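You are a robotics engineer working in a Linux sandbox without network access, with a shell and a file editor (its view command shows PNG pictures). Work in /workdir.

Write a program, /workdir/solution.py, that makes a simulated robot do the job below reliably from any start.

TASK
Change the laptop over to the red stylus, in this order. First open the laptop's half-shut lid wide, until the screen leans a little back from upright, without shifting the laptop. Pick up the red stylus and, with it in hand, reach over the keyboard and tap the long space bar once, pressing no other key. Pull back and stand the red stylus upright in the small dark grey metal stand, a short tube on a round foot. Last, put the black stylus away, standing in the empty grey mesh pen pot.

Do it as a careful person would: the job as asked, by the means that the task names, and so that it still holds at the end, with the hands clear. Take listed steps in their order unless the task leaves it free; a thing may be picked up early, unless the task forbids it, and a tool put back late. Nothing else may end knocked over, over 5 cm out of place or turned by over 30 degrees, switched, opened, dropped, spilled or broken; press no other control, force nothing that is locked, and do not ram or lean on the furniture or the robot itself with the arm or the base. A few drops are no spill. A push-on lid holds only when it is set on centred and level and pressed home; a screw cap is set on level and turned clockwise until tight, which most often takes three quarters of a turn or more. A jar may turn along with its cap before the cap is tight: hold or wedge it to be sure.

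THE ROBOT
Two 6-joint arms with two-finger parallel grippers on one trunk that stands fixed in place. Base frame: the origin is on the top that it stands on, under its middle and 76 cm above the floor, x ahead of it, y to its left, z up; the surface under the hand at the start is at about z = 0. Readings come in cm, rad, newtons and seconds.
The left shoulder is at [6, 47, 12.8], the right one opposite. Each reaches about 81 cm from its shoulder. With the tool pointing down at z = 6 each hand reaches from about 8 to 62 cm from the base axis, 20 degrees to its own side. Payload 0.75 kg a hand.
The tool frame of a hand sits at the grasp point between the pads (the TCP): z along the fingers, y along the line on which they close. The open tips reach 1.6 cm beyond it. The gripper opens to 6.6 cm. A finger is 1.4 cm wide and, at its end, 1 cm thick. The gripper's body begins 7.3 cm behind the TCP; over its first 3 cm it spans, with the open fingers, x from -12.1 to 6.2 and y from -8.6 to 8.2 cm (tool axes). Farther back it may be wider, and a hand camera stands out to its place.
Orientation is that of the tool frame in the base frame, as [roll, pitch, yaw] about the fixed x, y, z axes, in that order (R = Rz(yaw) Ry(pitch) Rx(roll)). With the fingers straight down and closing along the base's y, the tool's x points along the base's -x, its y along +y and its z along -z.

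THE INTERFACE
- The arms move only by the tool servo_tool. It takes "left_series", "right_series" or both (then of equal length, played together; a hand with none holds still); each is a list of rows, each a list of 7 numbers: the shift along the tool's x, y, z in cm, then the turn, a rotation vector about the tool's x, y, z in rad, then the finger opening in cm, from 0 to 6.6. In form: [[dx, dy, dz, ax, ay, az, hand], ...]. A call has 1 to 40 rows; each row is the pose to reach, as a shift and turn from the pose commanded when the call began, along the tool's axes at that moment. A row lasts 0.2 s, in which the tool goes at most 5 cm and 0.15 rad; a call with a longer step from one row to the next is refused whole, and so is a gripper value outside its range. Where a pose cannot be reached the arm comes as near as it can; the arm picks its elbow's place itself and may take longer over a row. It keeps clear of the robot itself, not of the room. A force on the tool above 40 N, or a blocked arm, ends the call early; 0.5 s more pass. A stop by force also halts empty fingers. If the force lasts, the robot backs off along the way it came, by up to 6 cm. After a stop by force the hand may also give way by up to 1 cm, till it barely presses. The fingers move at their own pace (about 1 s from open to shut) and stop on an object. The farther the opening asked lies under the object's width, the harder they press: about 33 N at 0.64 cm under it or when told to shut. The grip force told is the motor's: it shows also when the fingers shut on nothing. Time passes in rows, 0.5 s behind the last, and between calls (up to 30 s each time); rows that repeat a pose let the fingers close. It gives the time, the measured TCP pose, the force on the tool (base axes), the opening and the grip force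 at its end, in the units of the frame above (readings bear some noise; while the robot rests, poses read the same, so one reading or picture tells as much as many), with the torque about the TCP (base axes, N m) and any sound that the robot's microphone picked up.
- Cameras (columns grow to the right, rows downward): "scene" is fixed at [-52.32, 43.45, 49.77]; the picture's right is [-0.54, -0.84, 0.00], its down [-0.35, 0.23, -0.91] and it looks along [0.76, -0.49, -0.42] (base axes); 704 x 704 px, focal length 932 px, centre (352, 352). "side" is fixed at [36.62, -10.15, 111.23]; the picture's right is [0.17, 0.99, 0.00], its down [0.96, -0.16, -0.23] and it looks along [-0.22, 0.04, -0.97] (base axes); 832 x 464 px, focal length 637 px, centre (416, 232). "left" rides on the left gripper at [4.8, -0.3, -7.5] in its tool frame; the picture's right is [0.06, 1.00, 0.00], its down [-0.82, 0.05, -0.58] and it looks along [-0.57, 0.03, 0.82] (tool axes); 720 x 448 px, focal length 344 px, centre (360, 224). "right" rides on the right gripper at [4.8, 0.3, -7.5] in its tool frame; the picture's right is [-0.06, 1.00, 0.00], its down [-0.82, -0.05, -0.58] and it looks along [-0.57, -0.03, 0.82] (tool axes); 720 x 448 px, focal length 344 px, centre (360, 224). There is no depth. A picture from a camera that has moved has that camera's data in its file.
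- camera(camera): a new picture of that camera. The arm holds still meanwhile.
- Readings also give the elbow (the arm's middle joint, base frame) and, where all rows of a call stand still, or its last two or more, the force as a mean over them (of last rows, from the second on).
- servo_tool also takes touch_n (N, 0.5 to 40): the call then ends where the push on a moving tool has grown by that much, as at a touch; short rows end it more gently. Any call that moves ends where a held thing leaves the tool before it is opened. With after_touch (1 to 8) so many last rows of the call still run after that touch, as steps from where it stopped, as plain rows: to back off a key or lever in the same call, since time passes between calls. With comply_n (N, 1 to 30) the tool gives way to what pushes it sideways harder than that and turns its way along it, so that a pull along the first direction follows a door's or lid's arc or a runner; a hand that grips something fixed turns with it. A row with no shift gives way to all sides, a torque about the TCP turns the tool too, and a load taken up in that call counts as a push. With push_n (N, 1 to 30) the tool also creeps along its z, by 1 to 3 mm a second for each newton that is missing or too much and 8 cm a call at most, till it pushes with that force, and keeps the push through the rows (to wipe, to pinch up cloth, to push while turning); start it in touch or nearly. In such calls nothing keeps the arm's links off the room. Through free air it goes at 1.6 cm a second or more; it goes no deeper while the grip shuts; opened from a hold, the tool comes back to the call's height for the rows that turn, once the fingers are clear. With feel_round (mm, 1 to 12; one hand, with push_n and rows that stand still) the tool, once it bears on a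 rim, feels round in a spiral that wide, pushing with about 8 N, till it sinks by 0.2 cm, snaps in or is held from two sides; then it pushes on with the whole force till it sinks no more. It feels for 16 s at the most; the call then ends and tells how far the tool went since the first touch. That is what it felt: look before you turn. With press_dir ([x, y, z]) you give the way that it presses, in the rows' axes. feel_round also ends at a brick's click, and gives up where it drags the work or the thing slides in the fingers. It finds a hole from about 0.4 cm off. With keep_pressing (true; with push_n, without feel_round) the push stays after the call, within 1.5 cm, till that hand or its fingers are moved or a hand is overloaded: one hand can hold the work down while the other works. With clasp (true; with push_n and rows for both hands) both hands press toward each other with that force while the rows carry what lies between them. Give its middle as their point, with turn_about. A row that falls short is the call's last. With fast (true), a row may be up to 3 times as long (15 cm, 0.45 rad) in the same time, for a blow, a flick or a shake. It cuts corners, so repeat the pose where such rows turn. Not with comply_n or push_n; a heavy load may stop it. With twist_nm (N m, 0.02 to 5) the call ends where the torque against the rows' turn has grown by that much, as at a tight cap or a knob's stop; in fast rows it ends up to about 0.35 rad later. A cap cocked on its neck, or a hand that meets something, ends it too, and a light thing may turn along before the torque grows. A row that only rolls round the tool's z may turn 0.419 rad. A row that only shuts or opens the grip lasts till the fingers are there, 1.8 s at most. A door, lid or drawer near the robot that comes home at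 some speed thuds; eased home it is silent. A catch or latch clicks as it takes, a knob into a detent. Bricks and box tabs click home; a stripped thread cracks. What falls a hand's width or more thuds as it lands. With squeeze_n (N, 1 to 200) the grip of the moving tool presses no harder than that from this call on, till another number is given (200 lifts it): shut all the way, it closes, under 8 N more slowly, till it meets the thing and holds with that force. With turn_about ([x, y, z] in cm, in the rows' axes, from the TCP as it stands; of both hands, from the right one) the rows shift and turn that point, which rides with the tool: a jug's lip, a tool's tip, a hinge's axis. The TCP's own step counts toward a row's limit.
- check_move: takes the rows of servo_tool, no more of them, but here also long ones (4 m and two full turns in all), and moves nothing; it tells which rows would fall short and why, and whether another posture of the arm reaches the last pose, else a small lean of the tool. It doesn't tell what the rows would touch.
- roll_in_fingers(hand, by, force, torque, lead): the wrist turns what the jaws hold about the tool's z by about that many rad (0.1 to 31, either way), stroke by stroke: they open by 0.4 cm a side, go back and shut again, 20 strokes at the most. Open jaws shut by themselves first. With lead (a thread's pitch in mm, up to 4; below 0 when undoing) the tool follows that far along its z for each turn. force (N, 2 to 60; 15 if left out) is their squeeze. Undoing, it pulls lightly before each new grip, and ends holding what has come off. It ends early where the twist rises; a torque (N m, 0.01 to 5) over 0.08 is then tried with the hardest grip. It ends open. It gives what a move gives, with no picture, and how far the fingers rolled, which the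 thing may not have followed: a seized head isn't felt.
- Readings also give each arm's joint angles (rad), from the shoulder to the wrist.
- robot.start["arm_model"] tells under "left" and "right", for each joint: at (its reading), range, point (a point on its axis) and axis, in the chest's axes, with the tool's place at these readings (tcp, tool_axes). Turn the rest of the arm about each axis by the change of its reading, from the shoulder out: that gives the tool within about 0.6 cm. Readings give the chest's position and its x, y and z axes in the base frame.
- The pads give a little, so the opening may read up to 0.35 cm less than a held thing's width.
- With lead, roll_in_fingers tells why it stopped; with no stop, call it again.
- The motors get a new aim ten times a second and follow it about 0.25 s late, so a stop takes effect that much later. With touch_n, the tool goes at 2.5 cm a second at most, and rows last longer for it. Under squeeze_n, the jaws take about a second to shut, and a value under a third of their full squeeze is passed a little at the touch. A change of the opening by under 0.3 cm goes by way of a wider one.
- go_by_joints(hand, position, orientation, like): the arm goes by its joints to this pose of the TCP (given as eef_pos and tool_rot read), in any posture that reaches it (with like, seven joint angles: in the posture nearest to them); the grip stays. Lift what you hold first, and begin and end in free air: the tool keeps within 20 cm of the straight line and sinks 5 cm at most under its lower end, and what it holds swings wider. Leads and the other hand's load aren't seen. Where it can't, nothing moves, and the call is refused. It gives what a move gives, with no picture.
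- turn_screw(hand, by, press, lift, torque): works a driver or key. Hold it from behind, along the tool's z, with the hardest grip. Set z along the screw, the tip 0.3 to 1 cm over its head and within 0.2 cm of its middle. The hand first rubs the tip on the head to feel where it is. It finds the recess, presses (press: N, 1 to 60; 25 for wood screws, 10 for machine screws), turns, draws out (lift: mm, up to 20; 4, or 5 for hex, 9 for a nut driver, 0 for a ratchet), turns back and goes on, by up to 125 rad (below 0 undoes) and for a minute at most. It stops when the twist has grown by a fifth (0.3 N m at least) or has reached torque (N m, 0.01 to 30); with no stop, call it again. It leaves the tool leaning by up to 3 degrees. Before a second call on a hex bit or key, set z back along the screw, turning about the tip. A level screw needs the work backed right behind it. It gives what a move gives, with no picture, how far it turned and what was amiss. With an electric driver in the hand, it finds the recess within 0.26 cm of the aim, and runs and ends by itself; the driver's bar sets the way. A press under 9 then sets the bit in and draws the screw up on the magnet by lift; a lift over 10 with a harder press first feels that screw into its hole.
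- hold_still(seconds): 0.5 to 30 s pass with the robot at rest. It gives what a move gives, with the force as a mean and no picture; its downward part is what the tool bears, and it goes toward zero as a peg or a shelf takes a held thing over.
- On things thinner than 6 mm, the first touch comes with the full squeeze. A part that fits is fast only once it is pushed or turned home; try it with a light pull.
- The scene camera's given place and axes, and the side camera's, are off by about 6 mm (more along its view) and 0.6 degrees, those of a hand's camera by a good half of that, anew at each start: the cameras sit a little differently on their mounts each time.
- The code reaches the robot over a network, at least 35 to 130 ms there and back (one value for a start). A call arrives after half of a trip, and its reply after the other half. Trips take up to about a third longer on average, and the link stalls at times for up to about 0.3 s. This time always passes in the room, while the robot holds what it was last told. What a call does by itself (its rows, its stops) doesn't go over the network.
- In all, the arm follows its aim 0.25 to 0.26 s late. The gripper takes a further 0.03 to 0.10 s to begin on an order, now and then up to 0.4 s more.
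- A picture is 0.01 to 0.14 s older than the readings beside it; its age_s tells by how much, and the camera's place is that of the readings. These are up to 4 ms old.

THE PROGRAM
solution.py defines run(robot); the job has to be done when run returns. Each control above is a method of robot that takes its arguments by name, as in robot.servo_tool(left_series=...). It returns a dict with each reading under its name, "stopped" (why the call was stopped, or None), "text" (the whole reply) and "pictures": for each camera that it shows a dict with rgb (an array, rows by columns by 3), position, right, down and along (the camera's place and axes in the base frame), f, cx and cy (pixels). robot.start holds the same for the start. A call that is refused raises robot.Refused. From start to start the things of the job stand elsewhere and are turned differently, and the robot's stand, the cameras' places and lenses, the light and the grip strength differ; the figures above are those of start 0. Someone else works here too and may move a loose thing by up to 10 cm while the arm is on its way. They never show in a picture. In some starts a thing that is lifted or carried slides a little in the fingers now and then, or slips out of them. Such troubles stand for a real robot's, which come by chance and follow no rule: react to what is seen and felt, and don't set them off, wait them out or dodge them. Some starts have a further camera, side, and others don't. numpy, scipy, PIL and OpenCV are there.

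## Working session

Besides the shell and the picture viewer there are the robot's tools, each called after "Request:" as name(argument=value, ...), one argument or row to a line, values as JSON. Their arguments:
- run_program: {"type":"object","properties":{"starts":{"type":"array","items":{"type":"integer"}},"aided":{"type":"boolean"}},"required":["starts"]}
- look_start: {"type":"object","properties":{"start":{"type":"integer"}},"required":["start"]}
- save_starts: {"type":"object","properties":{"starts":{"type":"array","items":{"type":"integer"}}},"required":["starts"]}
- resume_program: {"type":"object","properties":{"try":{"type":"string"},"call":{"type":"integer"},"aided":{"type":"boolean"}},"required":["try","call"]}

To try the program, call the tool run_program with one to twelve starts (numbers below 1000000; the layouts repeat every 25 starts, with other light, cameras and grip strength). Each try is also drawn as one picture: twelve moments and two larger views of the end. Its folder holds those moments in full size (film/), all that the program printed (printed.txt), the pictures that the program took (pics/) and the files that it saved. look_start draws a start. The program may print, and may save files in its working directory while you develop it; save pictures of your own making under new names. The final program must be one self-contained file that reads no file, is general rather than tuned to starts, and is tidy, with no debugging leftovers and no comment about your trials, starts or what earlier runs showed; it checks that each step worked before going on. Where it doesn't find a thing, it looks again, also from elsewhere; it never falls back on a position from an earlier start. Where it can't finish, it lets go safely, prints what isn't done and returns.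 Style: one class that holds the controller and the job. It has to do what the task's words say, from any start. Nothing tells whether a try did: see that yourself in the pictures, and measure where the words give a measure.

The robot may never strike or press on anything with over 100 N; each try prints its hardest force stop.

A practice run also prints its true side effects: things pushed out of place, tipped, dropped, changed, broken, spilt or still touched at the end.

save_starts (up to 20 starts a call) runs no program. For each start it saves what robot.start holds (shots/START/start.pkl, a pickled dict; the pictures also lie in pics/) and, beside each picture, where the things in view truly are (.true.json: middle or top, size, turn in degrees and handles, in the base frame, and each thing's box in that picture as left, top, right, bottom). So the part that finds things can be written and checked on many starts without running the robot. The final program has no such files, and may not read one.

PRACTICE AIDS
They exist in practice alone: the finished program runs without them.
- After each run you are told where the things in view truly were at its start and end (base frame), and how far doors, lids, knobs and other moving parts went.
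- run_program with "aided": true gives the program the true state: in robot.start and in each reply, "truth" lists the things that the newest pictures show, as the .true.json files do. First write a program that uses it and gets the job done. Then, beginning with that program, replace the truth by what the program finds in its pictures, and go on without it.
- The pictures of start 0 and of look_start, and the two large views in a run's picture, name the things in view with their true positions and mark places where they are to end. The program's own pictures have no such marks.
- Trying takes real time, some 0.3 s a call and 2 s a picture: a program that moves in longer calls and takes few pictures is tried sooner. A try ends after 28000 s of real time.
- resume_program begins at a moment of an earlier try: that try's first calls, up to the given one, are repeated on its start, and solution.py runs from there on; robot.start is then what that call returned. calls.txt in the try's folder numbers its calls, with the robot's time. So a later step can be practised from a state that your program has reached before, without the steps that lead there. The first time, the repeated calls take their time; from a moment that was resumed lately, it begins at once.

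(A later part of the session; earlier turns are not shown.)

```bash
cd /workdir; cat src/00_head.py src/10_kin.py
```

```text
"""Change the laptop over to the red stylus.

The arms' readings are off by some degrees, so the program first calibrates both arms and their
hand cameras on the grain of the table. All things are then found in hand pictures by fitting
their shapes, and looked at again just before they are touched. Lengths are in cm, angles in rad.
"""
import itertools

import cv2
import numpy as np
from scipy import ndimage
from scipy.spatial.transform import Rotation

HANDS = ("left", "right")
OTHER = {"left": "right", "right": "left"}
X, Y, Z = np.eye(3)

# The arm: upper arm (with its offset), forearm, wrist to TCP, and the posture to wait in.
ELBOW = np.array([5.955, 0.0, 30.0])
FOREARM, HAND = 30.0, 20.0
PARKED = np.array([0.0, -0.335, 1.585, 0.0, 1.9, 0.0])
# Where each joint rests against its aim after its angle has grown and after it has shrunk; more per cm of reach.
SLACK = np.array([[-2.5, -10, 0, -4, -4, -4], [3, 5, 15, 3, 4, 3]]) / 1000
SLACK_PER_REACH = np.array([[0, 0.33, 0, 0, 0, 0], [0, 0.85, 0, 0, 0, 0]]) / 1000
WIDE, AJAR, LOOSE = 6.6, 3.2, 2.0
HEADINGS = np.radians(np.arange(0, 360, 10))

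# The things. A stylus from its tip: end of the cone, start of the clip, start of the cap, length; its radius.
CONE, CLIP, CAP, STYLUS, BARREL = 1.45, 7.95, 8.7, 12.2, 0.46
STAND_FOOT, STAND_TUBE, STAND_HOLE, STAND_HEIGHT, STAND_FLOOR = 2.4, 1.0, 0.65, 5.0, 0.8
POT_RADIUS, POT_HEIGHT, POT_FLOOR = 4.0, 9.8, 0.4
# The laptop in its own frame: origin under the middle of its base, x toward the hinge.
DECK = np.array([11.4, 16.25, 1.0])
HINGE, LID, LID_FACE = np.array([11.05, 0.0, 0.9]), 22.5, 0.15
KEYBOARD, SPACE_BAR = np.array([[-1.3, -13.85], [9.75, 13.85]]), np.array([-0.33, 2.33, 1.15])
# The contrast along its outline from which a thing counts as found.
CLEAR_ENOUGH = {"laptop": 0.15, "lid": 0.05, "held": 0.15, "stowed": 0.28,
                "red": 0.3, "black": 0.3, "stand": 0.27, "pot": 0.35}
# The colour measure that marks each stylus's barrel.
COLOUR = {"red": "red", "black": "shade"}
WORDS = {"laptop": "laptop", "red": "red stylus", "black": "black stylus", "stand": "stand", "pot": "pen pot"}
# The angle to which the lid is pushed, and from which it counts as wide open.
OPEN, OPEN_ENOUGH = np.radians([104, 100])
# Ways to take a lying stylus: the fingers' tilt (degrees), how far behind its tip, and whether it points backward.
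GRASPS = ([(tilt, 6.8, False) for tilt in (30, 35, 25, 40, 20, 5, -15)] + [(tilt, 6.8, True) for tilt in (20, 0, -25)]
          + [(35, 11.4, False), (50, 11.4, False), (-30, 11.4, True)])

# The gripper in its tool frame. Balls are (x, y, z, radius); a finger's y counts from its pad.
FINGER_END = np.array([[0.82, 0.0, 1.6], [-0.19, 0.0, 1.6]])
PAD = np.array([0.5, 0.0, 1.3])
# About where the hand's camera sits, and a line of its sight that passes the fingers and a held stylus.
CAMERA, SIGHT = np.array([4.8, 0.0, -7.5]), np.array([-0.35, 0.36, 1.0])
FINGER_HULL = np.array([[0.82, 0, 1.6], [-0.19, 0, 1.6], [0.82, 0.2, 1.6], [-0.19, 0.2, 1.6], [2.5, 0.35, -5],
                        [-3.8, 1.1, -5], [2.45, 3.3, -5], [1.8, 1.8, -2.5], [2.0, 0.4, -6.3], [0, 4.5, -6.3]])
FINGER_BALLS = np.array([[0.3, 0.2, 1.1, 0.55], [0.25, 0.3, 0.2, 0.85], [0.6, 0.5, -1.2, 0.9], [-0.4, 0.5, -1.2, 0.9],
                         [1.0, 0.8, -3.0, 1.1], [-0.9, 0.8, -3.0, 1.1], [1.8, 1.2, -5.2, 1.4], [-1.7, 1.2, -5.2, 1.4]])
BODY_BALLS = np.array([[x, y, -9.0, 2.1] for x in (-1.5, 1.3) for y in np.linspace(-6.8, 6.8, 7)]
                      + [[x, y, z, 2.2] for x, z in ((-9.9, -10.6), (-10.3, -12.0), (-7.6, -11.8)) for y in (-1.2, 1.2)]
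                      + [[-4.5, 0, -12.0, 2.0], [3.5, 0, -8.4, 0.9], [5.1, 0, -8.3, 1.3],
                         [-0.5, 0, -13.0, 3.6], [0, 0, -16.5, 4.0], [0, 0, -20.0, 4.0]])

# The robot's fixed parts as upright or leaning rods: (one end, other end, radius).
POLE = [((0, 0, 0), (0, 0, 3.0), 5.8), ((0, 0, 3.0), (-1.0, 0, 8.0), 4.5), ((-1.0, 0, 8.0), (-22.0, 0, 55.0), 2.4)]
ARM_FOOT = [(11.0, 1.5), (7.0, 8.5), (5.0, 17.0)]

# The part of the table that is searched (x and y ranges), and how tall other things on it may be.
AREA = np.array([[-8.0, 68.0], [-60.0, 56.0]])
CLUTTER_HEIGHT = 16

# Survey poses of the left hand, mirrored for the right: TCP, heading and tilt (degrees).
SURVEY = [((24, 27, 31), 0, -14), ((18, 28, 24), 40, -15), ((30, 20, 28), -40, 20), ((24, 8, 26), -70, 5),
          ((24, 24, 33), -90, -15), ((38, 24, 28), -130, -15), ((24, 20, 30), -165, -10),
          ((22, 15, 23), -165, -55), ((27, 2, 23), 100, -55)]


def turn(axis, angle):
    """Rotation matrices about a unit axis; the angle may be an array."""
    k = np.cross(np.eye(3), axis)
    angle = np.asarray(angle, float)[..., None, None]
    return np.eye(3) + np.sin(angle) * k + (1 - np.cos(angle)) * (k @ k)


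def frame(rot=np.eye(3), pos=(0, 0, 0)):
    """4 x 4 poses from rotations and positions."""
    rot, pos = np.asarray(rot, float), np.asarray(pos, float)
    pose = np.zeros(np.broadcast_shapes(rot.shape[:-2], pos.shape[:-1]) + (4, 4))
    pose[..., :3, :3], pose[..., :3, 3], pose[..., 3, 3] = rot, pos, 1
    return pose


def carry(pose, points):
    """Points (n, 3) taken out of the frame of each pose."""
    return points @ np.swapaxes(pose[..., :3, :3], -1, -2) + pose[..., None, :3, 3]


def shifted(pose, shift):
    return frame(pose[..., :3, :3], pose[..., :3, 3] + shift)


def tool_pose(pos, heading, tilt):
    """Fingers down, then swung by tilt toward the heading, to which the tool's -x side points."""
    return frame(turn(Z, heading) @ turn(Y, np.pi - tilt), pos)


def lying(place, height=0.0):
    """Poses on the table from x, y and, if there is one, a heading."""
    place = np.asarray(place, float)
    heading = place[..., 2] if place.shape[-1] > 2 else 0.0
    return frame(turn(Z, heading), place[..., :1] * X + place[..., 1:2] * Y + height * Z)


def lid_pose(laptop, angle):
    """Frame of the lid: origin on the hinge, x up along the screen, z out of the lid's back."""
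    return lying(laptop) @ frame(turn(Y, angle) @ turn(Z, np.pi), HINGE)


def stylus_pose(tip, heading, dip):
    """Frame of a stylus: origin at its tip, x the way it points, which is dip below the heading."""
    return frame(turn(Z, heading) @ turn(Y, dip), tip)


def lying_stylus(place):
    return lying(place, BARREL) @ frame(pos=STYLUS / 2 * X)


def grasp(tilt, behind, backward):
    """Pose in the tool of a lying stylus that is taken with the fingertips on the table."""
    rot = turn(Z, np.pi * backward) @ turn(Y, np.pi - np.radians(tilt))
    lowest = (FINGER_END @ rot.T).min(0)
    return np.linalg.inv(frame(rot, [-behind - lowest[0], 0, -BARREL - lowest[2]]))


def choices(*values):
    """All combinations of the values, one array for each."""
    return np.array(list(itertools.product(*values)), float).T


def unit(v):
    return v / np.maximum(np.linalg.norm(v, axis=-1, keepdims=True), 1e-9)


def rod_distance(points, a, b):
    a, b = np.asarray(a, float), np.asarray(b, float)
    along = np.clip((points - a) @ (b - a) / ((b - a) @ (b - a)), 0, 1)
    return np.linalg.norm(points - a - along[..., None] * (b - a), axis=-1)


def box_distance(points, pose, low, high):
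    local = (points - pose[:3, 3]) @ pose[:3, :3]
    out = np.maximum(low - local, local - high)
    return np.linalg.norm(np.maximum(out, 0), axis=-1) + np.minimum(out.max(-1), 0)


def can_distance(points, middle, radius, height):
    out = np.stack([np.linalg.norm(points[..., :2] - middle[:2], axis=-1) - radius, points[..., 2] - height], -1)
    return np.linalg.norm(np.maximum(out, 0), axis=-1) + np.minimum(out.max(-1), 0)


class StylusJob:
    """The controller of both arms and the job. A step that can't be done raises RuntimeError."""

    def __init__(self, robot):
        self.robot = robot
        self.random = np.random.default_rng(0)
        model = robot.start["arm_model"]
        chest = np.array(robot.start["chest position"])
        self.shoulder = {h: chest + model[h]["point"][1] for h in HANDS}
        self.sense = {h: np.sign(model[h]["axis"][0][2]) for h in HANDS}
        self.limits = {h: np.delete(model[h]["range"], 2, 0).T for h in HANDS}
        # Per arm: 6 joint offsets, tilt (2) and shift (3) of its foot, turn (3) and shift (3) of its camera.
        self.errors = {h: np.zeros(17) for h in HANDS}
        self.more_slack = {h: np.zeros((2, 6)) for h in HANDS}
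        self.mount, self.views, self.matches = {}, [], []
        self.opening = {h: WIDE for h in HANDS}
        self.held = {h: None for h in HANDS}
        self.state, self.joints = {}, {}
        self.note(robot.start)
        self.aim = dict(self.joints)
        self.place, self.stowed, self.clutter = {}, {}, None
        self.lid = self.carried = self.missing = self.way_out = None
        self.tapped, self.mishaps = False, 0

    # ------------------------------------------------------------------ kinematics

    def foot(self, hand, errors):
        return frame(turn(X, errors[6]) @ turn(Y, errors[7]), self.shoulder[hand] + errors[8:11])

    def chain(self, hand, q, errors=None):
        """Elbow, wrist and tool pose at joint readings q: truly, or as read if errors are zero."""
        errors = self.errors[hand] if errors is None else errors
        q, sense, foot = np.moveaxis(q + errors[:6], -1, 0), self.sense[hand], self.foot(hand, errors)
        rot = foot[:3, :3] @ turn(Z, sense * q[0]) @ turn(Y, q[1])
        elbow = foot[:3, 3] + rot @ ELBOW
        rot = rot @ turn(Y, q[2]) @ turn(Z, sense * q[3])
        wrist = elbow + FOREARM * rot[..., 2]
        rot = rot @ turn(Y, q[4]) @ turn(Z, sense * q[5])
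        return elbow, wrist, frame(rot, wrist + HAND * rot[..., 2])

    def tool(self, hand):
        return self.chain(hand, self.joints[hand])[2]

    def read_pose(self, hand, q):
        return self.chain(hand, q, np.zeros(17))[2]

    def solve_arm(self, hand, poses, errors=None):
        """Joint readings for tool poses, with the elbow up and the wrist bent down; NaN where out of reach."""
        errors = self.errors[hand] if errors is None else errors
        local = np.linalg.inv(self.foot(hand, errors)) @ poses
        wrist = local[..., :3, 3] - HAND * local[..., :3, 2]
        upper, lean = np.linalg.norm(ELBOW), np.arctan2(ELBOW[0], ELBOW[2])
        cosine = ((wrist ** 2).sum(-1) - upper ** 2 - FOREARM ** 2) / (2 * upper * FOREARM)
        bend = np.arccos(np.where(abs(cosine) < 1, cosine, np.nan))
        waist = np.arctan2(wrist[..., 1], wrist[..., 0])
        lift = (np.arctan2(np.hypot(wrist[..., 0], wrist[..., 1]), wrist[..., 2])
                - np.arctan2(FOREARM * np.sin(bend), upper + FOREARM * np.cos(bend)))
        rest = turn(Y, -lift - bend) @ turn(Z, -waist) @ local[..., :3, :3]
        sense = self.sense[hand]
        return np.stack([sense * waist, lift - lean, bend + lean, sense * np.arctan2(rest[..., 1, 2], rest[..., 0, 2]),
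                         np.arccos(np.clip(rest[..., 2, 2], -1, 1)),
                         sense * np.arctan2(rest[..., 2, 1], -rest[..., 2, 0])], -1) - errors[:6]

    def refined(self, hand, q, pose):
        """Joint readings made less noisy by the tool pose that was read with them."""
        better = self.solve_arm(hand, pose, np.zeros(17))
        return better if abs(better - q).max() < 0.05 else q

    def joint_room(self, hand, q):
        """How far the joints stay from their ends, and elbow and wrist from being stretched out."""
        low, high = self.limits[hand]
        rooms = [np.minimum(q - low, high - q).min(-1), (q[..., 2] - 0.45) / 2, q[..., 4] - 0.15]
        return np.nan_to_num(np.min(rooms, 0), nan=-1.0)

    # ------------------------------------------------------------------ clearance

    def balls(self, hand, q, opening, held):
        """Balls that cover the arm at postures q: centres (..., n, 3), radii and the name of each one's part."""
        elbow, wrist, tool = self.chain(hand, q)
        fingers = np.vstack([(FINGER_BALLS + [0, opening / 2, 0, 0]) * [1, side, 1, 1] for side in (1, -1)])
        parts = {"body": BODY_BALLS, "finger": fingers}
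        if held is not None:
            parts["load"] = np.c_[carry(held, np.outer(np.linspace(0.4, STYLUS - 0.4, 12), -X)), np.full(12, 0.5)]
        local = np.vstack(list(parts.values()))
        steps = np.linspace(0, 1, 7)[:, None]
        fore = elbow[..., None, :] + steps[:-1] * (wrist - elbow)[..., None, :]
        upper = self.shoulder[hand] + steps[2:-1] * (elbow - self.shoulder[hand])[..., None, :]
        names = [name for name, part in parts.items() for _ in part] + ["fore"] * 6 + ["upper"] * 4
        radii = np.r_[local[:, 3], 5.5, 4.0, 3.2, 3.2, 4.0, 4.0, 3.5, 3.5, 3.5, 4.5]
        return np.concatenate([carry(tool, local[:, :3]), fore, upper], -2), radii, np.array(names)

    def clearance(self, hand, q, opening, held, touching=(), alone=False):
        """Least gap between the arm and all else at postures q. Fingers and load may meet what is in touching."""
        centres, radii, part = self.balls(hand, q, opening, held)
        gaps = {"table": centres[..., 2], **self.thing_distances(centres)}
        working = np.isin(part, ("finger", "load"))
        gap = np.min([np.where(working & (name in touching), np.inf, g) for name, g in gaps.items()], 0)
        gap = np.where(part == "upper", gap, np.minimum(gap, self.fixed_distance(centres)))
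        gap = (gap - radii).min(-1)
        head = (part == "body") & (np.arange(len(part)) < len(BODY_BALLS) - 3) | working
        pairs = [(head, centres[..., -10:, :], radii[-10:] - 0.5)]
        if not alone:
            others, sizes, _ = self.balls(OTHER[hand], self.joints[OTHER[hand]], WIDE, None)
            pairs.append((np.ones(len(part), bool), others, sizes + 1.0))
        for mine, others, sizes in pairs:
            apart = np.linalg.norm(centres[..., mine, None, :] - others[..., None, :, :], axis=-1)
            gap = np.minimum(gap, (apart - radii[mine, None] - sizes).min((-1, -2)))
        return gap

    def rate(self, hand, paths, opening, held=None, touching=(), margin=0.4):
        """For paths of tool poses (n, k, 4, 4): how safely the arm can follow each, from 0 to 1; -inf where it can't.

        Fingers and load may meet what is in touching. The last pose leads back out into free air.
        """
        q = self.solve_arm(hand, paths)
        steady = abs(np.diff(q, axis=-2)).max((-1, -2)) < 0.7
        rating = np.where(steady, np.minimum((self.joint_room(hand, q).min(-1) - 0.05) / 0.2, 1), -1.0)
        able = rating > 0
        if able.any():
            gap = self.clearance(hand, q[able, :-1], opening, held, touching, alone=True).min(-1)
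            rating[able] = np.minimum(rating[able], (gap - margin) / 1.6)
        return np.where(rating > 0, np.sqrt(abs(rating)), -np.inf)

    # ------------------------------------------------------------------ motion

    def note(self, reply):
        """Keeps the readings of a reply."""
        self.state.update({"heard": "", **reply})
        for hand in HANDS:
            pose = frame(Rotation.from_euler("xyz", reply[hand + "_tool_rot"]).as_matrix(), reply[hand + "_eef_pos"])
            self.joints[hand] = self.refined(hand, np.delete(reply[hand + "_joint angles"], 2), pose)

    def moved(self, hand, reply, aim):
        """Takes in the reply to a move and tells whether it ran to its end. Raises if a stylus was lost on the way."""
        self.note(reply)
        if reply["stopped"] and self.carried:
            self.note(self.robot.hold_still(seconds=0.5))
        self.aim[hand] = self.joints[hand] if reply["stopped"] else aim
        for holder in HANDS:
            if self.held[holder] is not None and self.opening[holder] == 0 and self.state[holder + "_width"] < 0.4:
                self.missing = self.carried
                self.unload(holder)
                raise RuntimeError(f"the {WORDS[self.missing]} slipped out of the fingers")
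        return not reply["stopped"]

    def unload(self, hand):
        """The held stylus counts as lying on the table under the hand from now on."""
        middle = self.tool(hand) @ self.held[hand] @ frame(pos=-STYLUS / 2 * X)
        self.place[self.carried] = np.r_[middle[:2, 3], np.arctan2(-middle[0, 1], middle[1, 1])]
        self.held[hand] = self.carried = None

    def slack(self, hand, q):
        reach = np.linalg.norm((self.chain(hand, q)[1] - self.shoulder[hand])[:2])
        return SLACK + reach * SLACK_PER_REACH + self.more_slack[hand]

    def learn_slack(self, hand, way):
        """Learns from where the joints have come to rest, each after moving the given way."""
        q = self.joints[hand]
        self.more_slack[hand] += 0.25 * np.clip(q - self.aim[hand] - self.slack(hand, q), -0.008, 0.008) * [way > 0, way < 0]

    def routes(self, hand, goal):
        """Lists of postures between which the arm can go by its joints, clear of everything."""
        start, opening, held = self.joints[hand], self.opening[hand], self.held[hand]
        ends = self.clearance(hand, np.array([start, goal]), opening, held)

        def clear(a, b):
            q = np.linspace(a, b, int(abs(b - a)[:3].max() / 0.03 + abs(b - a)[3:].max() / 0.1) + 2)
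            needed = np.full(len(q), 2.5)
            for end, gap in zip((start, goal), ends):
                needed = np.minimum(needed, gap - 0.3 + 3 * np.maximum(abs(q - end).max(-1) - 0.1, 0))
            return (self.clearance(hand, q, opening, held) > needed).all()

        def raised(q):
            lifted = [self.solve_arm(hand, shifted(self.chain(hand, q)[2], up * Z)) for up in (7, 14)]
            return [q] + [p for p in lifted if self.joint_room(hand, p) > 0.03 and abs(p - q).max() < 1]

        direct = [[start, a, b, goal] for a in raised(start) for b in raised(goal)]
        ways = list(direct)
        for spread in np.linspace(0.15, 0.8, 200):
            _, a, b, _ = direct[self.random.integers(len(direct))]
            via = a + self.random.uniform(0.2, 0.8) * (b - a) + self.random.normal(0, spread, 6) * [0.7, 0.7, 0.7, 1, 1, 1]
            via[1] -= spread / 2
            if self.joint_room(hand, via) > 0.05:
                ways.append([start, a, via, b, goal])
        for way in ways:
            legs = [(a, b) for a, b in zip(way, way[1:]) if a is not b]
            if all(clear(a, b) for a, b in legs):
                yield [q for a, b in legs for q in np.linspace(a, b, int(abs(b - a).max() / 1.3) + 2)[1:]]

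    def travel(self, hand, goal):
        """Goes through free air to a posture; tells whether there was a way."""
        for refusals in range(4):
            route = next(itertools.islice(self.routes(hand, goal), refusals, None), None)
            if route is None:
                break
            try:
                for q in route:
                    change = q - self.joints[hand]
                    aim = q - np.where(change > 0, *self.slack(hand, q))
                    pose = self.read_pose(hand, aim)
                    reply = self.robot.go_by_joints(
                        hand=hand, position=pose[:3, 3].tolist(), like=np.insert(aim, 2, 0).tolist(),
                        orientation=Rotation.from_matrix(pose[:3, :3]).as_euler("xyz").tolist())
                    if not self.moved(hand, reply, aim):
                        raise RuntimeError(f"the {hand} arm was stopped on its way")
                    self.learn_slack(hand, change * (abs(change) > 0.03))
                return True
            except self.robot.Refused:
                continue
        return False

    def park(self, hand):
        if abs(self.joints[hand] - PARKED).max() > 0.1 and not self.travel(hand, PARKED):
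            raise RuntimeError(f"the {hand} arm found no way to make room")

    def rows(self, hand, aims):
        """Joint aims as the argument of servo_tool or check_move."""
        steps = np.linalg.inv(self.read_pose(hand, self.aim[hand])) @ self.read_pose(hand, aims)
        turns = Rotation.from_matrix(steps[:, :3, :3]).as_rotvec()
        return {hand + "_series": np.c_[steps[:, :3, 3], turns, np.full(len(aims), self.opening[hand])].tolist()}

    def approach(self, plans):
        """Of plans (worth, hand, path, ...), goes to the first pose of the best that the controller allows; gives that plan.

        After mishaps chance has a say, so that the next try differs.
        """
        worth = np.array([plan[0] for plan in plans]) + self.random.normal(0, 0.1 * self.mishaps, len(plans))
        for index in np.argsort(-worth)[:min(np.isfinite(worth).sum(), 20)]:
            hand, path = plans[index][1:3]
            self.park(OTHER[hand])
            postures = self.solve_arm(hand, path)
            checks = (self.robot.check_move(**self.rows(hand, q[None]))["text"] for q in postures[::len(path) // 6 + 1])
            if not any("no clear posture" in text for text in checks) and self.travel(hand, postures[0]):
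                return plans[index]
        return None

    def play(self, hand, aims):
        """Plays joint aims as rows of servo_tool, with more between those that lie too far apart."""
        aims = np.vstack([self.aim[hand], aims])
        poses = self.read_pose(hand, aims)
        steps = np.linalg.inv(poses[:-1]) @ poses[1:]
        sizes = np.maximum(np.linalg.norm(steps[:, :3, 3], axis=1) / 4, Rotation.from_matrix(steps[:, :3, :3]).magnitude() / 0.12)
        aims = np.vstack([np.linspace(a, b, int(size) + 2)[1:] for a, b, size in zip(aims, aims[1:], sizes)])
        return all(self.moved(hand, self.robot.servo_tool(**self.rows(hand, block)), block[-1])
                   for block in np.array_split(aims, len(aims) // 40 + 1))

    def glide(self, hand, *poses, step=1.5, free=True):
        """Moves the tool along straight lines through poses, step cm a row, leading each joint by its slack.

        Tells whether it ran to its end. A free move meets nothing, so the slack is learnt from it.
        """
        last, between = self.tool(hand), []
        for pose, length in zip(poses, np.broadcast_to(step, len(poses))):
            swing = Rotation.from_matrix(pose[:3, :3] @ last[:3, :3].T).as_rotvec()
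            shift = pose[:3, 3] - last[:3, 3]
            count = int(max(np.linalg.norm(shift) / length, np.linalg.norm(swing) / 0.08)) + 1
            shares = np.arange(1, count + 1)[:, None] / count
            between.extend(frame(Rotation.from_rotvec(shares * swing).as_matrix() @ last[:3, :3], last[:3, 3] + shares * shift))
            last = pose
        path = np.vstack([self.joints[hand], self.solve_arm(hand, np.array(between))])
        if not abs(np.diff(path, axis=0)).max() < 0.6:
            raise RuntimeError(f"the {hand} arm can't reach there")
        lag, way, mark, aims = path[0] - self.aim[hand], np.zeros(6), path[0], []
        for previous, q in zip(path, path[1:]):
            before, moving = way, abs(q - mark) > 0.0015
            way, mark = np.where(moving, np.sign(q - mark), way), np.where(moving, q, mark)
            rising, falling = self.slack(hand, q)
            new = np.where(way > 0, rising, np.where(way < 0, falling, lag))
            if (abs(new - lag) * (way != before)).max() > 0.01:
                aims.append(previous - new)
            lag = new
            aims.append(q - lag)
        done = self.play(hand, np.array(aims))
        if free and done:
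            self.learn_slack(hand, way)
        return done

    def miss(self, hand, pose, point=(0, 0, 0)):
        """From where a point of the tool is to where it would be with the tool at pose."""
        return (pose - self.tool(hand))[:3] @ np.r_[point, 1]

    def settle(self, hand, pose, point, within, free=True):
        """Brings the tool to a pose until a point of it is that near to its place (x, y, z); tells if it nearly is."""
        for _ in range(5 if free else 2):
            if not self.glide(hand, pose, step=0.8, free=free):
                return False
            if (abs(self.miss(hand, pose, point)) < within).all():
                break
        return (abs(self.miss(hand, pose, point)) < np.add(within, 0.2)).all()

    def grip(self, hand, opening):
        """Sets the fingers, with each joint's aim in the middle of its slack, so that the arm presses on nothing."""
        if opening != self.opening[hand]:
            self.opening[hand], q = opening, self.joints[hand]
            self.play(hand, np.tile(q - self.slack(hand, q).mean(0), (3, 1)))
```

```bash
cd /workdir; cat src/20_cal.py
```

```text
    # ------------------------------------------------------------------ pictures and calibration

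    def look(self, hand):
        """A new picture of a hand's camera, with the posture in which it was taken."""
        self.moved(hand, self.robot.hold_still(seconds=0.5), self.aim[hand])
        picture = self.robot.camera(camera=hand)["pictures"][hand]
        rgb = np.asarray(picture["rgb"], np.uint8)
        view = {"hand": hand, "q": self.joints[hand], "width": self.state[hand + "_width"], "held": self.held[hand],
                "rgb": rgb, **self.measures(rgb),
                "lens": np.array([[picture["f"], 0, picture["cx"] - 0.5], [0, picture["f"], picture["cy"] - 0.5], [0, 0, 1]]),
                "read": frame(np.array([picture["right"], picture["down"], picture["along"]]).T, picture["position"])}
        if hand in self.mount:
            self.prepare(view)
        return view

    def true_mount(self, hand, errors=None):
        errors = self.errors[hand] if errors is None else errors
        mount = self.mount[hand]
        return frame(Rotation.from_rotvec(errors[11:14]).as_matrix() @ mount[:3, :3], mount[:3, 3] + errors[14:])

    def prepare(self, view, margin=4):
        """Gives a view its true camera pose and the mask of what the fingers and their load leave free."""
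        hand = view["hand"]
        view["q"] = self.refined(hand, view["q"], view["read"] @ np.linalg.inv(self.mount[hand]))
        view["tool"] = self.chain(hand, view["q"])[2]
        view["pose"] = view["tool"] @ self.true_mount(hand)
        hulls = [(FINGER_HULL + [0, view["width"] / 2, 0]) * [1, side, 1] for side in (1, -1)]
        if view["held"] is not None:
            ring = BARREL * turn(X, np.arange(8) * np.pi / 4) @ Y
            hulls.append(carry(view["held"], np.vstack([0.4 * ring, ring - CONE * X, 1.5 * ring - STYLUS * X])))
        free = np.full(view["rgb"].shape[:2], 255, np.uint8)
        for hull in hulls:
            cv2.fillConvexPoly(free, cv2.convexHull(self.project(view, carry(view["tool"], hull)).round().astype(np.int32)), 0)
        view["free"] = cv2.erode(free, np.ones((2 * margin + 1,) * 2, np.uint8))

    @staticmethod
    def measures(rgb):
        """Images of what sets things off from the wood: being grey, dark even in glare, either, in shade or red."""
        red, green, blue = np.moveaxis(np.log(cv2.GaussianBlur(rgb.astype(np.float32), (0, 0), 0.8) + 4), -1, 0)
        grey, dark = (blue - green + 1.0) / 0.6, blue - 1.7 * green + 4.0
        images = {"grey": grey, "dark": dark, "either": np.maximum(grey, dark), "shade": (5.2 - green) / 2,
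                  "red": (red - green - 0.2) / 0.9,
                  "wood": (blue - red < -0.85) & (blue - green < -0.45) & (green - red < -0.25) & (red > 3.8)}
        return {name: (255.0 * np.clip(image, 0, 1)).round().astype(np.uint8) for name, image in images.items()}

    @staticmethod
    def project(view, points):
        """Pixels of points; those behind the camera land far outside the picture."""
        local = (points - view["pose"][:3, 3]) @ view["pose"][:3, :3] @ view["lens"].T
        return np.where(local[..., 2:] > 0.5, local[..., :2] / np.maximum(local[..., 2:], 0.5), -1e4)

    @staticmethod
    def sample(image, pixels):
        flat = pixels.reshape(-1, 2).astype(np.float32)
        rows = np.pad(flat, ((0, -len(flat) % 1024), (0, 0))).reshape(-1, 1024, 2)
        values = cv2.remap(image, rows, None, cv2.INTER_LINEAR).ravel()[:len(flat)].reshape(pixels.shape[:-1])
        return values / np.float32(255) if image.dtype == np.uint8 else values

    @staticmethod
    def table_grid(cell, height=0.0, area=AREA):
        x, y = np.meshgrid(*(np.arange(low, high, cell) for low, high in area), indexing="ij")
        return np.stack([x, y, np.full_like(x, height)], -1)

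    def grain(self, view, cell=0.1):
        """Features of the table's grain, found in the picture as it would be from straight above."""
        grid, camera = self.table_grid(cell), view["pose"][:3, 3]
        pixels = self.project(view, grid)
        usable = self.sample(cv2.morphologyEx(view["wood"] & view["free"], cv2.MORPH_CLOSE, np.ones((3, 3))), pixels) > 0.99
        usable &= np.linalg.norm(grid - camera, axis=-1) < 2.1 * camera[2]
        weight = cv2.erode(usable.astype(np.float32), np.ones((5, 5)))
        grey = self.sample(np.log(view["rgb"][..., :2].sum(-1, dtype=np.float32) + 10), pixels)
        detail = (grey - cv2.blur(grey * weight, (41, 41)) / (cv2.blur(weight, (41, 41)) + 1e-3)) * weight
        image = np.clip(128 + 500 * detail, 0, 255).astype(np.uint8)
        sift = cv2.SIFT_create(2500, contrastThreshold=0.015, edgeThreshold=20)
        points = {p.pt: p for p in sift.detect(image, cv2.erode(weight, np.ones((9, 9))).astype(np.uint8))}
        if len(points) < 30:
            return None
        for point in points.values():
            point.angle = 0
        points, marks = sift.compute(image, list(points.values()))
        spots = np.array([p.pt[::-1] for p in points]) * cell + AREA[:, 0]
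        rays = unit((np.c_[spots, np.zeros(len(spots))] - camera) @ view["pose"][:3, :3])
        return spots.astype(np.float32), rays, unit(marks)

    def add_grain(self, view):
        """Matches the grain in a view with that in the views before it."""
        view["grain"] = self.grain(view)
        if view["grain"] is None:
            return
        spots, rays, marks = view["grain"]
        for index, other in enumerate(self.views):
            spots2, rays2, marks2 = other["grain"]
            alike = (marks @ marks2.T) * (abs(spots[:, None] - spots2) < 9).all(-1)
            rows, best = np.arange(len(spots)), alike.argmax(1)
            first = alike[rows, best]
            alike[rows, best] = 0
            rows = rows[(first > 0.8) & (1 - first < 0.6 * (1 - alike.max(1)))]
            if len(rows) < 20:
                continue
            _, fitting = cv2.findHomography(spots[rows], spots2[best[rows]], cv2.RANSAC, 0.2)
            if fitting is not None and fitting.sum() >= 20:
                rows = self.random.permutation(rows[fitting.ravel() > 0])[:60]
                self.matches.append((np.full(len(rows), len(self.views)), rays[rows],
                                     np.full(len(rows), index), rays2[best[rows]]))
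        self.views.append(view)

    def calibrate(self):
        """Finds the errors of both arms with which all matched grain meets on the table; tells what is left, in rad."""
        first, rays1, second, rays2 = (np.concatenate(column) for column in zip(*self.matches))
        q = np.array([view["q"] for view in self.views])
        owner = np.array([view["hand"] for view in self.views])

        def gaps(values):
            poses = np.zeros((len(q), 4, 4))
            for hand, errors in zip(HANDS, values.reshape(2, -1)):
                poses[owner == hand] = self.chain(hand, q[owner == hand], errors)[2] @ self.true_mount(hand, errors)
            spots, blur = [], 0
            for index, rays in ((first, rays1), (second, rays2)):
                rays = np.einsum("nij,nj->ni", poses[index, :3, :3], rays)
                reach = -poses[index, 2, 3] / rays[:, 2]
                spots.append(poses[index, :2, 3] + reach[:, None] * rays[:, :2])
                blur = blur + (reach / rays[:, 2]) ** 2
            return ((spots[0] - spots[1]) / np.sqrt(blur)[:, None]).ravel()

        prior = np.tile(np.repeat([0.05, 0.004, 0.1, 0.004, 0.4], [6, 2, 3, 3, 3]), 2) ** -2.0
        values = np.concatenate([self.errors[h] for h in HANDS])
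        for scale in np.maximum(0.1 * 0.5 ** np.arange(12), 0.002):
            left = gaps(values)
            slope = np.array([gaps(values + 1e-5 * e) - left for e in np.eye(len(values))]) / 1e-5
            size = np.linalg.norm(left.reshape(-1, 2), axis=1)
            weighted = slope * np.repeat(1 / (1 + (size / scale) ** 2), 2) / 0.004 ** 2
            values = values - np.linalg.solve(weighted @ slope.T + np.diag(prior), weighted @ left + prior * values)
        self.errors = dict(zip(HANDS, values.reshape(2, -1)))
        return np.median(size)

    def sweep(self, hand):
        """Pictures of the table from the survey poses of one hand, which are varied after mishaps."""
        self.park(OTHER[hand])
        if self.held[hand] is None:
            self.grip(hand, WIDE)
        views, mirror = [], np.sign(self.shoulder[hand][1])
        for pos, heading, tilt in SURVEY:
            pos = np.array(pos) * [1, mirror, 1] + self.random.uniform(-4, 4, 3) * [1, 1, 0] * (self.mishaps > 0)
            q = self.solve_arm(hand, tool_pose(pos, np.radians(heading) * mirror, np.radians(tilt)))
            if self.joint_room(hand, q) > 0.02 and self.clearance(hand, q, WIDE, self.held[hand]) > 2 and self.travel(hand, q):
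                views.append(self.look(hand))
        return views

    def survey(self):
        """Looks over the table with both hands and calibrates them; gives the new views."""
        fresh = []
        for hand in HANDS:
            views = self.sweep(hand)
            if len(views) < 4:
                raise RuntimeError(f"the {hand} arm can't look over the table")
            if hand not in self.mount:
                mounts = np.array([np.linalg.inv(self.read_pose(hand, view["q"])) @ view["read"] for view in views])
                self.mount[hand] = frame(Rotation.from_matrix(mounts[:, :3, :3]).mean().as_matrix(), mounts[:, :3, 3].mean(0))
            for view in views:
                self.prepare(view, margin=25)
                self.add_grain(view)
            fresh += views
        if len(self.matches) < 25 or self.calibrate() > 0.003:
            raise RuntimeError("the arms could not be calibrated on the table")
        for view in fresh:
            self.prepare(view)
        return fresh
```

```bash
cd /workdir; cat src/30_things.py
```

```text
    # ------------------------------------------------------------------ finding things

    @staticmethod
    def barrel_outline(poses, start=CONE, ends=True):
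        """The outline of a stylus's barrel from start on, in the frames poses(places): points and outward normals."""
        def outline(places, camera):
            pose = poses(places)[:, None]
            tip, axis = pose[..., :3, 3], pose[..., :3, 0]
            side = unit(np.cross(axis, tip - camera))
            spine = tip - np.linspace(start + 0.2, CLIP - 0.2, 8)[:, None] * axis
            angles = np.linspace(-0.8, 0.8, 4)[:, None]
            arc = tip + BARREL * (np.cos(angles) * np.cross(axis, side) + np.sin(angles) * side)
            parts = [(spine + BARREL * side, side), (spine - BARREL * side, -side)]
            parts += [(arc - start * axis, axis), (arc - CAP * axis, -axis)] * ends
            return (np.concatenate([points for points, _ in parts], 1),
                    np.concatenate([normal + 0 * points for points, normal in parts], 1))
        return outline

    @staticmethod
    def can_outline(radius, foot, top):
        """The outline of an upright can: its foot on the near side, its top on the far side."""
        def outline(places, camera):
            normals = turn(Z, np.linspace(0, 2 * np.pi, 32, endpoint=False)) @ X
            points = lying(places)[:, None, :3, 3] + radius * normals
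            far = ((points - camera) * normals).sum(-1, keepdims=True) > 0
            return points + np.where(far, top, foot) * Z, np.broadcast_to(normals, points.shape)
        return outline

    @staticmethod
    def marked_outline(poses, parts):
        """The outline made of parts (points, their outward normal) in the frames poses(places)."""
        marks = np.vstack([points for points, _ in parts])
        normals = np.vstack([np.tile(normal, (len(points), 1)) for points, normal in parts])

        def outline(places, _):
            pose = poses(places)
            return carry(pose, marks), normals @ np.swapaxes(pose[:, :3, :3], 1, 2)
        return outline

    def edge_outline(self, poses, edges):
        """The same for straight edges (one end, other end, outward normal)."""
        return self.marked_outline(poses, [(np.linspace(a, b, 8), normal) for a, b, normal in edges])

    def shape(self, name):
        """The outlines of a thing, each with the colour measure that is higher inside it."""
        if name == "laptop":
            (x, y, _), ((front, _), (back, wide)) = DECK, KEYBOARD
            deck = [edge for k in (1, -1) for edge in (((-x, 4 * k, 0.4), (-x, (y - 2) * k, 0.4), -X),
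                                                       ((2 - x, y * k, 0.6), (1, y * k, 0.7), k * Y))]
            keys = [edge for k in (1, -1) for edge in (((front, k, 1.05), (front, (wide - 1) * k, 1.05), -X),
                                                       ((0, wide * k, 1.1), (back - 2, wide * k, 1.3), k * Y))]
            return [(self.edge_outline(lying, deck), "grey"), (self.edge_outline(lying, keys), "shade")]
        if name == "stand":
            foot, mouth = self.can_outline(STAND_FOOT, 0, 0.35), STAND_HEIGHT - 0.1
            return [(foot, "grey"), (foot, "dark"), (self.can_outline(STAND_HOLE, mouth, mouth), "shade")]
        if name == "pot":
            return [(self.can_outline(POT_RADIUS, 0, POT_HEIGHT), "grey")]
        barrel = self.barrel_outline(lying_stylus)
        return [(barrel, "dark"), (barrel, COLOUR[name]), (self.barrel_outline(lying_stylus, ends=False), "grey")]

    def contrast(self, views, shape, places, reach):
        """For each place, the steps of the colour measures across the outlines and the share in view, summed over views."""
        total = count = np.zeros(len(places))
        for view, (outline, measure) in itertools.product(views, shape):
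            camera = view["pose"][:3, 3]
            points, normals = outline(places, camera)
            distance = np.linalg.norm(points - camera, axis=-1)
            pixels = self.project(view, points)
            step = unit(self.project(view, points + 0.05 * normals) - pixels)
            step *= np.maximum(reach * view["lens"][0, 0] / distance, 1.3)[..., None]
            pixels = np.array([pixels - step, pixels + step])
            seen = (self.sample(view["free"], pixels) > 0.99).all(0) * np.minimum(25 / distance, 1) ** 2
            inside, outside = self.sample(view[measure.strip("|")], pixels)
            rise = inside - outside if measure in view else abs(inside - outside)
            total, count = total + (seen * rise).mean(-1), count + seen.mean(-1)
        return total / len(shape), count / len(shape)

    def climb(self, score, guess, spread, rounds=9):
        """The parameters near a guess with the highest score; score is also told how fine the search has got."""
        guess, spread = np.array(guess, float), np.array(spread, float)
        for fine in np.linspace(0, 1, rounds):
            tries = guess + spread * self.random.normal(size=(120, len(guess)))
            tries[0] = guess
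            best = tries[np.argsort(-score(tries, fine))[:12]]
            guess, spread = best.mean(0), 0.25 * spread + best.std(0)
        return guess

    def fit(self, views, shape, guess, spread, share=0.25):
        """Fits a shape to the views that show most of it; gives its place and its mean contrast, from 0 to 1.

        What the views leave open stays as guessed. The contrast counts for less if they don't show that share of it.
        """
        shown = [self.contrast([view], shape, np.array([guess]), 0.2)[1][0] for view in views]
        views = [views[i] for i in np.argsort(shown)[::-1][:7] if shown[i] > 0]

        def score(tries, fine):
            return self.contrast(views, shape, tries, 0.4 * 0.25 ** fine)[0] - 0.03 * ((tries - guess) ** 2).sum(1)

        place = self.climb(score, guess, spread)
        total, count = self.contrast(views, shape, place[None], 0.2)
        return place, total[0] / max(count[0], share)

    def footprints(self, views, measure, cell, area=AREA, height=0.4):
        """Map of the table with the least value of a measure that any view shows; NaN where none shows it."""
        grid = self.table_grid(cell, height, area)
        least = np.full(grid.shape[:2], np.nan, np.float32)
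        for view in views:
            pixels, camera = self.project(view, grid), view["pose"][:3, 3]
            seen = (self.sample(view["free"], pixels) > 0.99) & (np.linalg.norm(grid - camera, axis=-1) < 3 * camera[2])
            least = np.fmin(least, np.where(seen, self.sample(view[measure], pixels), np.nan))
        return grid, least

    def spots(self, views, measure, area, half, corner, band, headings):
        """Places whose footprint is most like a rounded rectangle with bare table around it, best first."""
        cell = band / 3
        grid, least = self.footprints(views, measure, cell, area)
        fixed = self.fixed_distance(grid)
        image = np.nan_to_num(least - 0.5) * (fixed > 0)
        span = int((np.hypot(*half) + band) / cell) + 2
        offsets = np.stack(np.mgrid[-span:span + 1, -span:span + 1], -1) * cell
        scores = []
        for heading in headings:
            out = abs(offsets @ turn(Z, heading)[:2, :2]) - half + corner
            gap = np.linalg.norm(np.maximum(out, 0), axis=-1) + np.minimum(out.max(-1), 0) - corner
            inner, outer = (gap < 0) & (gap > -3 * band), (gap > cell / 2) & (gap < cell / 2 + band)
            scores.append(cv2.filter2D(image, -1, inner / inner.sum() - outer / outer.sum(), borderType=cv2.BORDER_CONSTANT))
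        best = np.max(scores, 0) * (fixed > min(half))
        peaks = np.argwhere((best == ndimage.maximum_filter(best, span)) & (best > 0.25))
        peaks = sorted(map(tuple, peaks), key=lambda peak: -best[peak])[:4]
        return [np.r_[grid[peak][:2], headings[np.argmax([s[peak] for s in scores])]] for peak in peaks]

    def value(self, views, measure, points):
        """The median of a measure that the views show at points; NaN if they don't show them."""
        seen = []
        for view in views:
            pixels = self.project(view, points)
            seen.extend(self.sample(view[measure], pixels)[self.sample(view["free"], pixels) > 0.99])
        return np.median(seen) if len(seen) > len(points) / 2 else np.nan

    def stylus_spots(self, name, views, area):
        """Places of thin, long things with a dark barrel of the right colour, turned so that the light cap is behind."""
        for spot in self.spots(views, "either", area, (STYLUS / 2, BARREL), 0, 0.6, np.radians(np.arange(0, 180, 4))):
            rear, middle, front = (carry(lying(spot, BARREL), np.outer(np.linspace(a, b, 7), X))
                                   for a, b in ((-4.2, -3.0), (-1.5, 1.5), (3.0, 4.2)))
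            step = self.value(views, "shade", front) - self.value(views, "shade", rear)
            if (abs(step) > 0.1 and self.value(views, "dark", middle) > 0.6
                    and (self.value(views, "red", middle) > 0.5) == (name == "red")):
                yield spot + [0, 0, np.pi * (step < 0)]

    def find(self, name, views, near=None):
        """Looks for a thing in the views, all over the table or near a place; tells whether it is found."""
        area = AREA if near is None else np.add.outer(near[:2], (-19, 19))
        if name == "laptop":
            spots = self.spots(views, "grey", area, DECK[:2], 1, 1.5, np.radians(np.arange(-45, 46, 3)))[:1]
        elif name in ("stand", "pot"):
            measure, radius = ("either", STAND_FOOT) if name == "stand" else ("grey", POT_RADIUS)
            spots = [spot[:2] for spot in self.spots(views, measure, area, (radius, radius), radius, 0.9, [0.0])]
        else:
            spots = self.stylus_spots(name, views, area)
        shape, spread = self.shape(name), [0.3, 0.3, 0.03][:2 if name in ("stand", "pot") else 3]
        found = [self.fit(views, shape, spot, spread) for spot in spots]
        if near is not None:
            found = [(place, quality - 0.01 * np.linalg.norm((place - near)[:2])) for place, quality in found]
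            found.append(self.fit(views, shape, near, spread, share=0.1))
        place, quality = max(found, key=lambda pair: pair[1], default=(None, 0))
        if quality > CLEAR_ENOUGH[name]:
            self.place[name] = place
        return quality > CLEAR_ENOUGH[name]

    def measure_lid(self, views, measure):
        """Takes the lid's angle from the edges that the views show; tells whether they are clear enough."""
        top, side = LID - 0.1, DECK[1] - 0.1
        edges = [((6, side * k, 0), (top - 1.5, side * k, 0), k * Y) for k in (1, -1)]
        edges.append(((top, 2 - side, 0), (top, side - 2, 0), X))
        shape = [(self.edge_outline(lambda angles: lid_pose(self.place["laptop"], angles[:, 0]), edges), measure)]
        angles = np.radians(np.arange(10, 140, 0.5))[:, None]
        total, count = self.contrast(views, shape, angles, 0.3)
        angle, quality = self.fit(views, shape, angles[np.argmax(total / (count + 0.25))], [0.01])
        self.found = quality
        if quality > CLEAR_ENOUGH["lid"]:
            self.lid = angle[0]
        return quality > CLEAR_ENOUGH["lid"]

    def measure_held(self, view):
        """Takes how the stylus lies between the fingers from the ends and width of its barrel; tells if that is clear."""
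        if view["held"][0, 0] > 0:
            return False
        pivot = carry(np.linalg.inv(view["held"]), PAD[None])[0, 0] * X

        def slid(changes):
            along, _, _, pitch, yaw = changes.T
            rot = turn(Y, pitch) @ turn(Z, yaw)
            return view["held"] @ frame(rot, pivot + changes[:, :3] * [0, 1, 1] + (along - pivot[0])[:, None] * rot[..., 0])

        arc = BARREL * turn(X, np.linspace(-0.9, 0.9, 8)) @ Z
        ends = [(arc - CONE * X, X), (arc - CAP * X, -X)]
        sides = [(np.linspace(-a * X, -b * X, 4) + k * BARREL * Y, k * Y)
                 for a, b in ((CONE + 0.2, CONE + 1.5), (CAP - 0.9, CAP - 0.1)) for k in (1, -1)]
        shape = [(self.marked_outline(lambda changes: view["tool"] @ slid(changes), parts), measure)
                 for parts in (ends, sides) for measure in ("dark", COLOUR[self.carried])]
        whole = [dict(view, free=np.full_like(view["free"], 255))]

        def score(changes, fine, shape=shape):
            strain = ((changes / [4, 0.3, 0.5, 0.8, 0.1]) ** 2).sum(1)
            return self.contrast(whole, shape, changes, 0.15 * 0.4 ** fine)[0] - 0.05 * strain

        grid = choices(np.arange(-3, 3, 0.1), [0], [0], np.arange(-0.6, 0.6, 0.025), [0]).T
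        guesses = [np.zeros(5)] + [grid[np.argmax(score(grid, 0, part))] for part in (shape[:2], shape)]
        changes = np.array([self.climb(score, guess, [0.08, 0.04, 0.08, 0.02, 0.01], rounds=12) for guess in guesses])
        change = changes[[np.argmax(score(changes, 1))]]
        self.dbg = change[0],
        self.found = quality = self.contrast(whole, shape, change, 0.1)[0][0]
        if quality > CLEAR_ENOUGH["held"]:
            view["held"] = self.held[view["hand"]] = slid(change)[0]
            self.prepare(view)
        return quality > CLEAR_ENOUGH["held"]

    def stands_in(self, name, holder, views):
        """Tells whether the views show a stylus standing in its holder."""
        if holder == "stand":
            floor, start, offsets, dips = STAND_FLOOR, STAND_HEIGHT - STAND_FLOOR + 0.3, [-0.2, 0.2], [83, 86, 89]
        else:
            floor, start, offsets, dips = POT_FLOOR, CONE, np.arange(-3, 3.1), np.arange(52, 89, 3)

        def poses(places):
            return stylus_pose(np.c_[self.place[holder] + places[:, :2], np.full(len(places), floor)], *places.T[2:])

        places = choices(offsets, offsets, HEADINGS, np.radians(dips)).T
        spines = carry(poses(places), np.outer([0, -9], X))
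        places = places[(can_distance(spines, self.place[holder], POT_RADIUS, STYLUS) < 0).all(1)]
        shape = [(self.barrel_outline(poses, start), COLOUR[name])]
        total, count = self.contrast(views, shape, places, 0.25)
        guess = places[np.argmax(total / np.maximum(count, 0.5))]
        self.found = quality = self.fit(views, shape, guess, [0.2, 0.2, 0.05, 0.02], share=0.5)[1]
        return quality > CLEAR_ENOUGH["stowed"]

    def fixed_distance(self, points):
        """Distance from the robot's own fixed parts."""
        gaps = [rod_distance(points, a, b) - radius for a, b, radius in POLE]
        gaps += [can_distance(points, self.shoulder[hand], *size) for hand in HANDS for size in ARM_FOOT]
        return np.min(gaps, 0)

    def map_clutter(self, views):
        """Distances to all else that stands on the table: the space over its footprints through which no wood shows."""
        grid, least = self.footprints(views, "grey", 0.5)
        self.clutter = None
        known = np.min([self.fixed_distance(grid), *self.thing_distances(grid).values()], 0) < 1.2
        known |= can_distance(grid, self.place["pot"], POT_RADIUS, 1) < 0
        covered = ndimage.binary_opening((np.nan_to_num(least, nan=1) > 0.6) & ~known, np.ones((3, 3)))
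        cells = covered[::2, ::2] | covered[1::2, 1::2]
        columns = grid[::2, ::2][cells][:, None] * [1, 1, 0] + 0.25 + np.outer(np.arange(CLUTTER_HEIGHT), Z)
        # What stands freely is not much taller than it is wide.
        width = 2 * ndimage.maximum_filter(ndimage.distance_transform_edt(cells), 9)[cells]
        solid = np.arange(CLUTTER_HEIGHT) < 1.2 * width[:, None]
        for view in views:
            pixels = self.project(view, columns)
            bare = cv2.erode((view["either"] < 75) * view["free"], np.ones((3, 3)))
            solid &= self.sample(bare, pixels) < 0.99
        space = np.zeros(cells.shape + (CLUTTER_HEIGHT + 12,), bool)
        space[cells, :CLUTTER_HEIGHT] = np.cumprod(solid, 1)
        self.clutter = ndimage.distance_transform_edt(~space) - 0.7

    def thing_distances(self, points):
        """Distances of points from each thing whose place is known."""
        if self.lid is None:
            return {"unknown": points[..., 2] - np.where(points[..., 0] > 22, 15, 10)}
        gaps = {}
        for name, place in self.place.items():
            if name == "laptop":
                gaps[name] = box_distance(points, lying(place), -DECK, DECK + [0, 0.8, 0.2])
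                gaps["lid"] = box_distance(points, lid_pose(place, self.lid), [0, -DECK[1], 0], [LID, DECK[1], 0.6])
            elif name == "stand":
                gaps[name] = np.minimum(can_distance(points, place, STAND_FOOT, 1.0),
                                        can_distance(points, place, STAND_TUBE, STAND_HEIGHT))
            elif name == "pot":
                wall = abs(np.linalg.norm(points[..., :2] - place, axis=-1) - POT_RADIUS + 0.1)
                gaps[name] = np.hypot(wall, np.maximum(points[..., 2] - POT_HEIGHT, 0)) - 0.15
            else:
                gaps[name] = rod_distance(points, *carry(lying(place, BARREL), np.outer([-0.5, 0.5], STYLUS * X))) - BARREL
        if self.missing:
            gaps["missing"] = can_distance(points, self.place[self.missing], 14, POT_HEIGHT)
        for name, holder in self.stowed.items():
            gaps[name] = can_distance(points, self.place[holder], 1.3 if holder == "stand" else 5.0, STYLUS + 1)
        if self.clutter is not None:
            cells = np.moveaxis(points - np.r_[AREA[:, 0], 0] - 0.25, -1, 0)
            gaps["clutter"] = ndimage.map_coordinates(self.clutter, cells, order=1, mode="nearest")
        return gaps

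    def look_at(self, target, distance, liking, hands=HANDS):
        """A list with a view of a point from that far, if one can be had; liking rates directions of sight."""
        plans = []
        for hand in hands:
            loaded = self.held[hand] is not None
            sight = unit(SIGHT * [1, loaded, 1])
            tools = tool_pose(np.zeros(3), *choices(HEADINGS[::2], np.radians([-60, -40, -20, 0, 20])))
            tools = shifted(tools, target - carry(tools, (CAMERA + distance * sight)[None])[:, 0])
            rating = self.rate(hand, np.stack([tools, tools], 1), WIDE, self.held[hand], margin=2.5)
            effort = np.nan_to_num(abs(self.solve_arm(hand, tools) - self.joints[hand]).max(-1)) + 2 * loaded
            worth = liking(tools[:, :3, :3] @ sight) + 0.3 * rating - 0.1 * effort
            plans += zip(worth, itertools.repeat(hand), tools[:, None])
        plan = self.approach(plans)
        if plan is None:
            return []
        if self.held[plan[1]] is None:
            self.grip(plan[1], WIDE)
        return [self.look(plan[1])]

    def look_anew(self, target, distance, views):
        """Like look_at, from well above and from a side that the views haven't seen."""
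        def liking(sights):
            return -2 * sights[:, 2] - 3 * np.max([sights @ unit(target - view["pose"][:3, 3]) for view in views] or [0], 0)
        return self.look_at(target, distance, liking)

    def search(self, name):
        """Finds a thing that isn't where it was: from several sides of that place, then all over the table."""
        near, views, self.missing = self.place[name], [], name
        for distance in (32, 36, 42):
            views += self.look_anew(np.r_[near[:2], 0], distance + 8 * (name == "laptop"), views)
            if len(views) > 1 and self.find(name, views, near):
                break
        else:
            views += self.sweep("left") + self.sweep("right")
            if not self.find(name, views):
                raise RuntimeError(f"the {WORDS[name]} can't be found")
        self.missing = None
        self.map_clutter(self.views + views)
```

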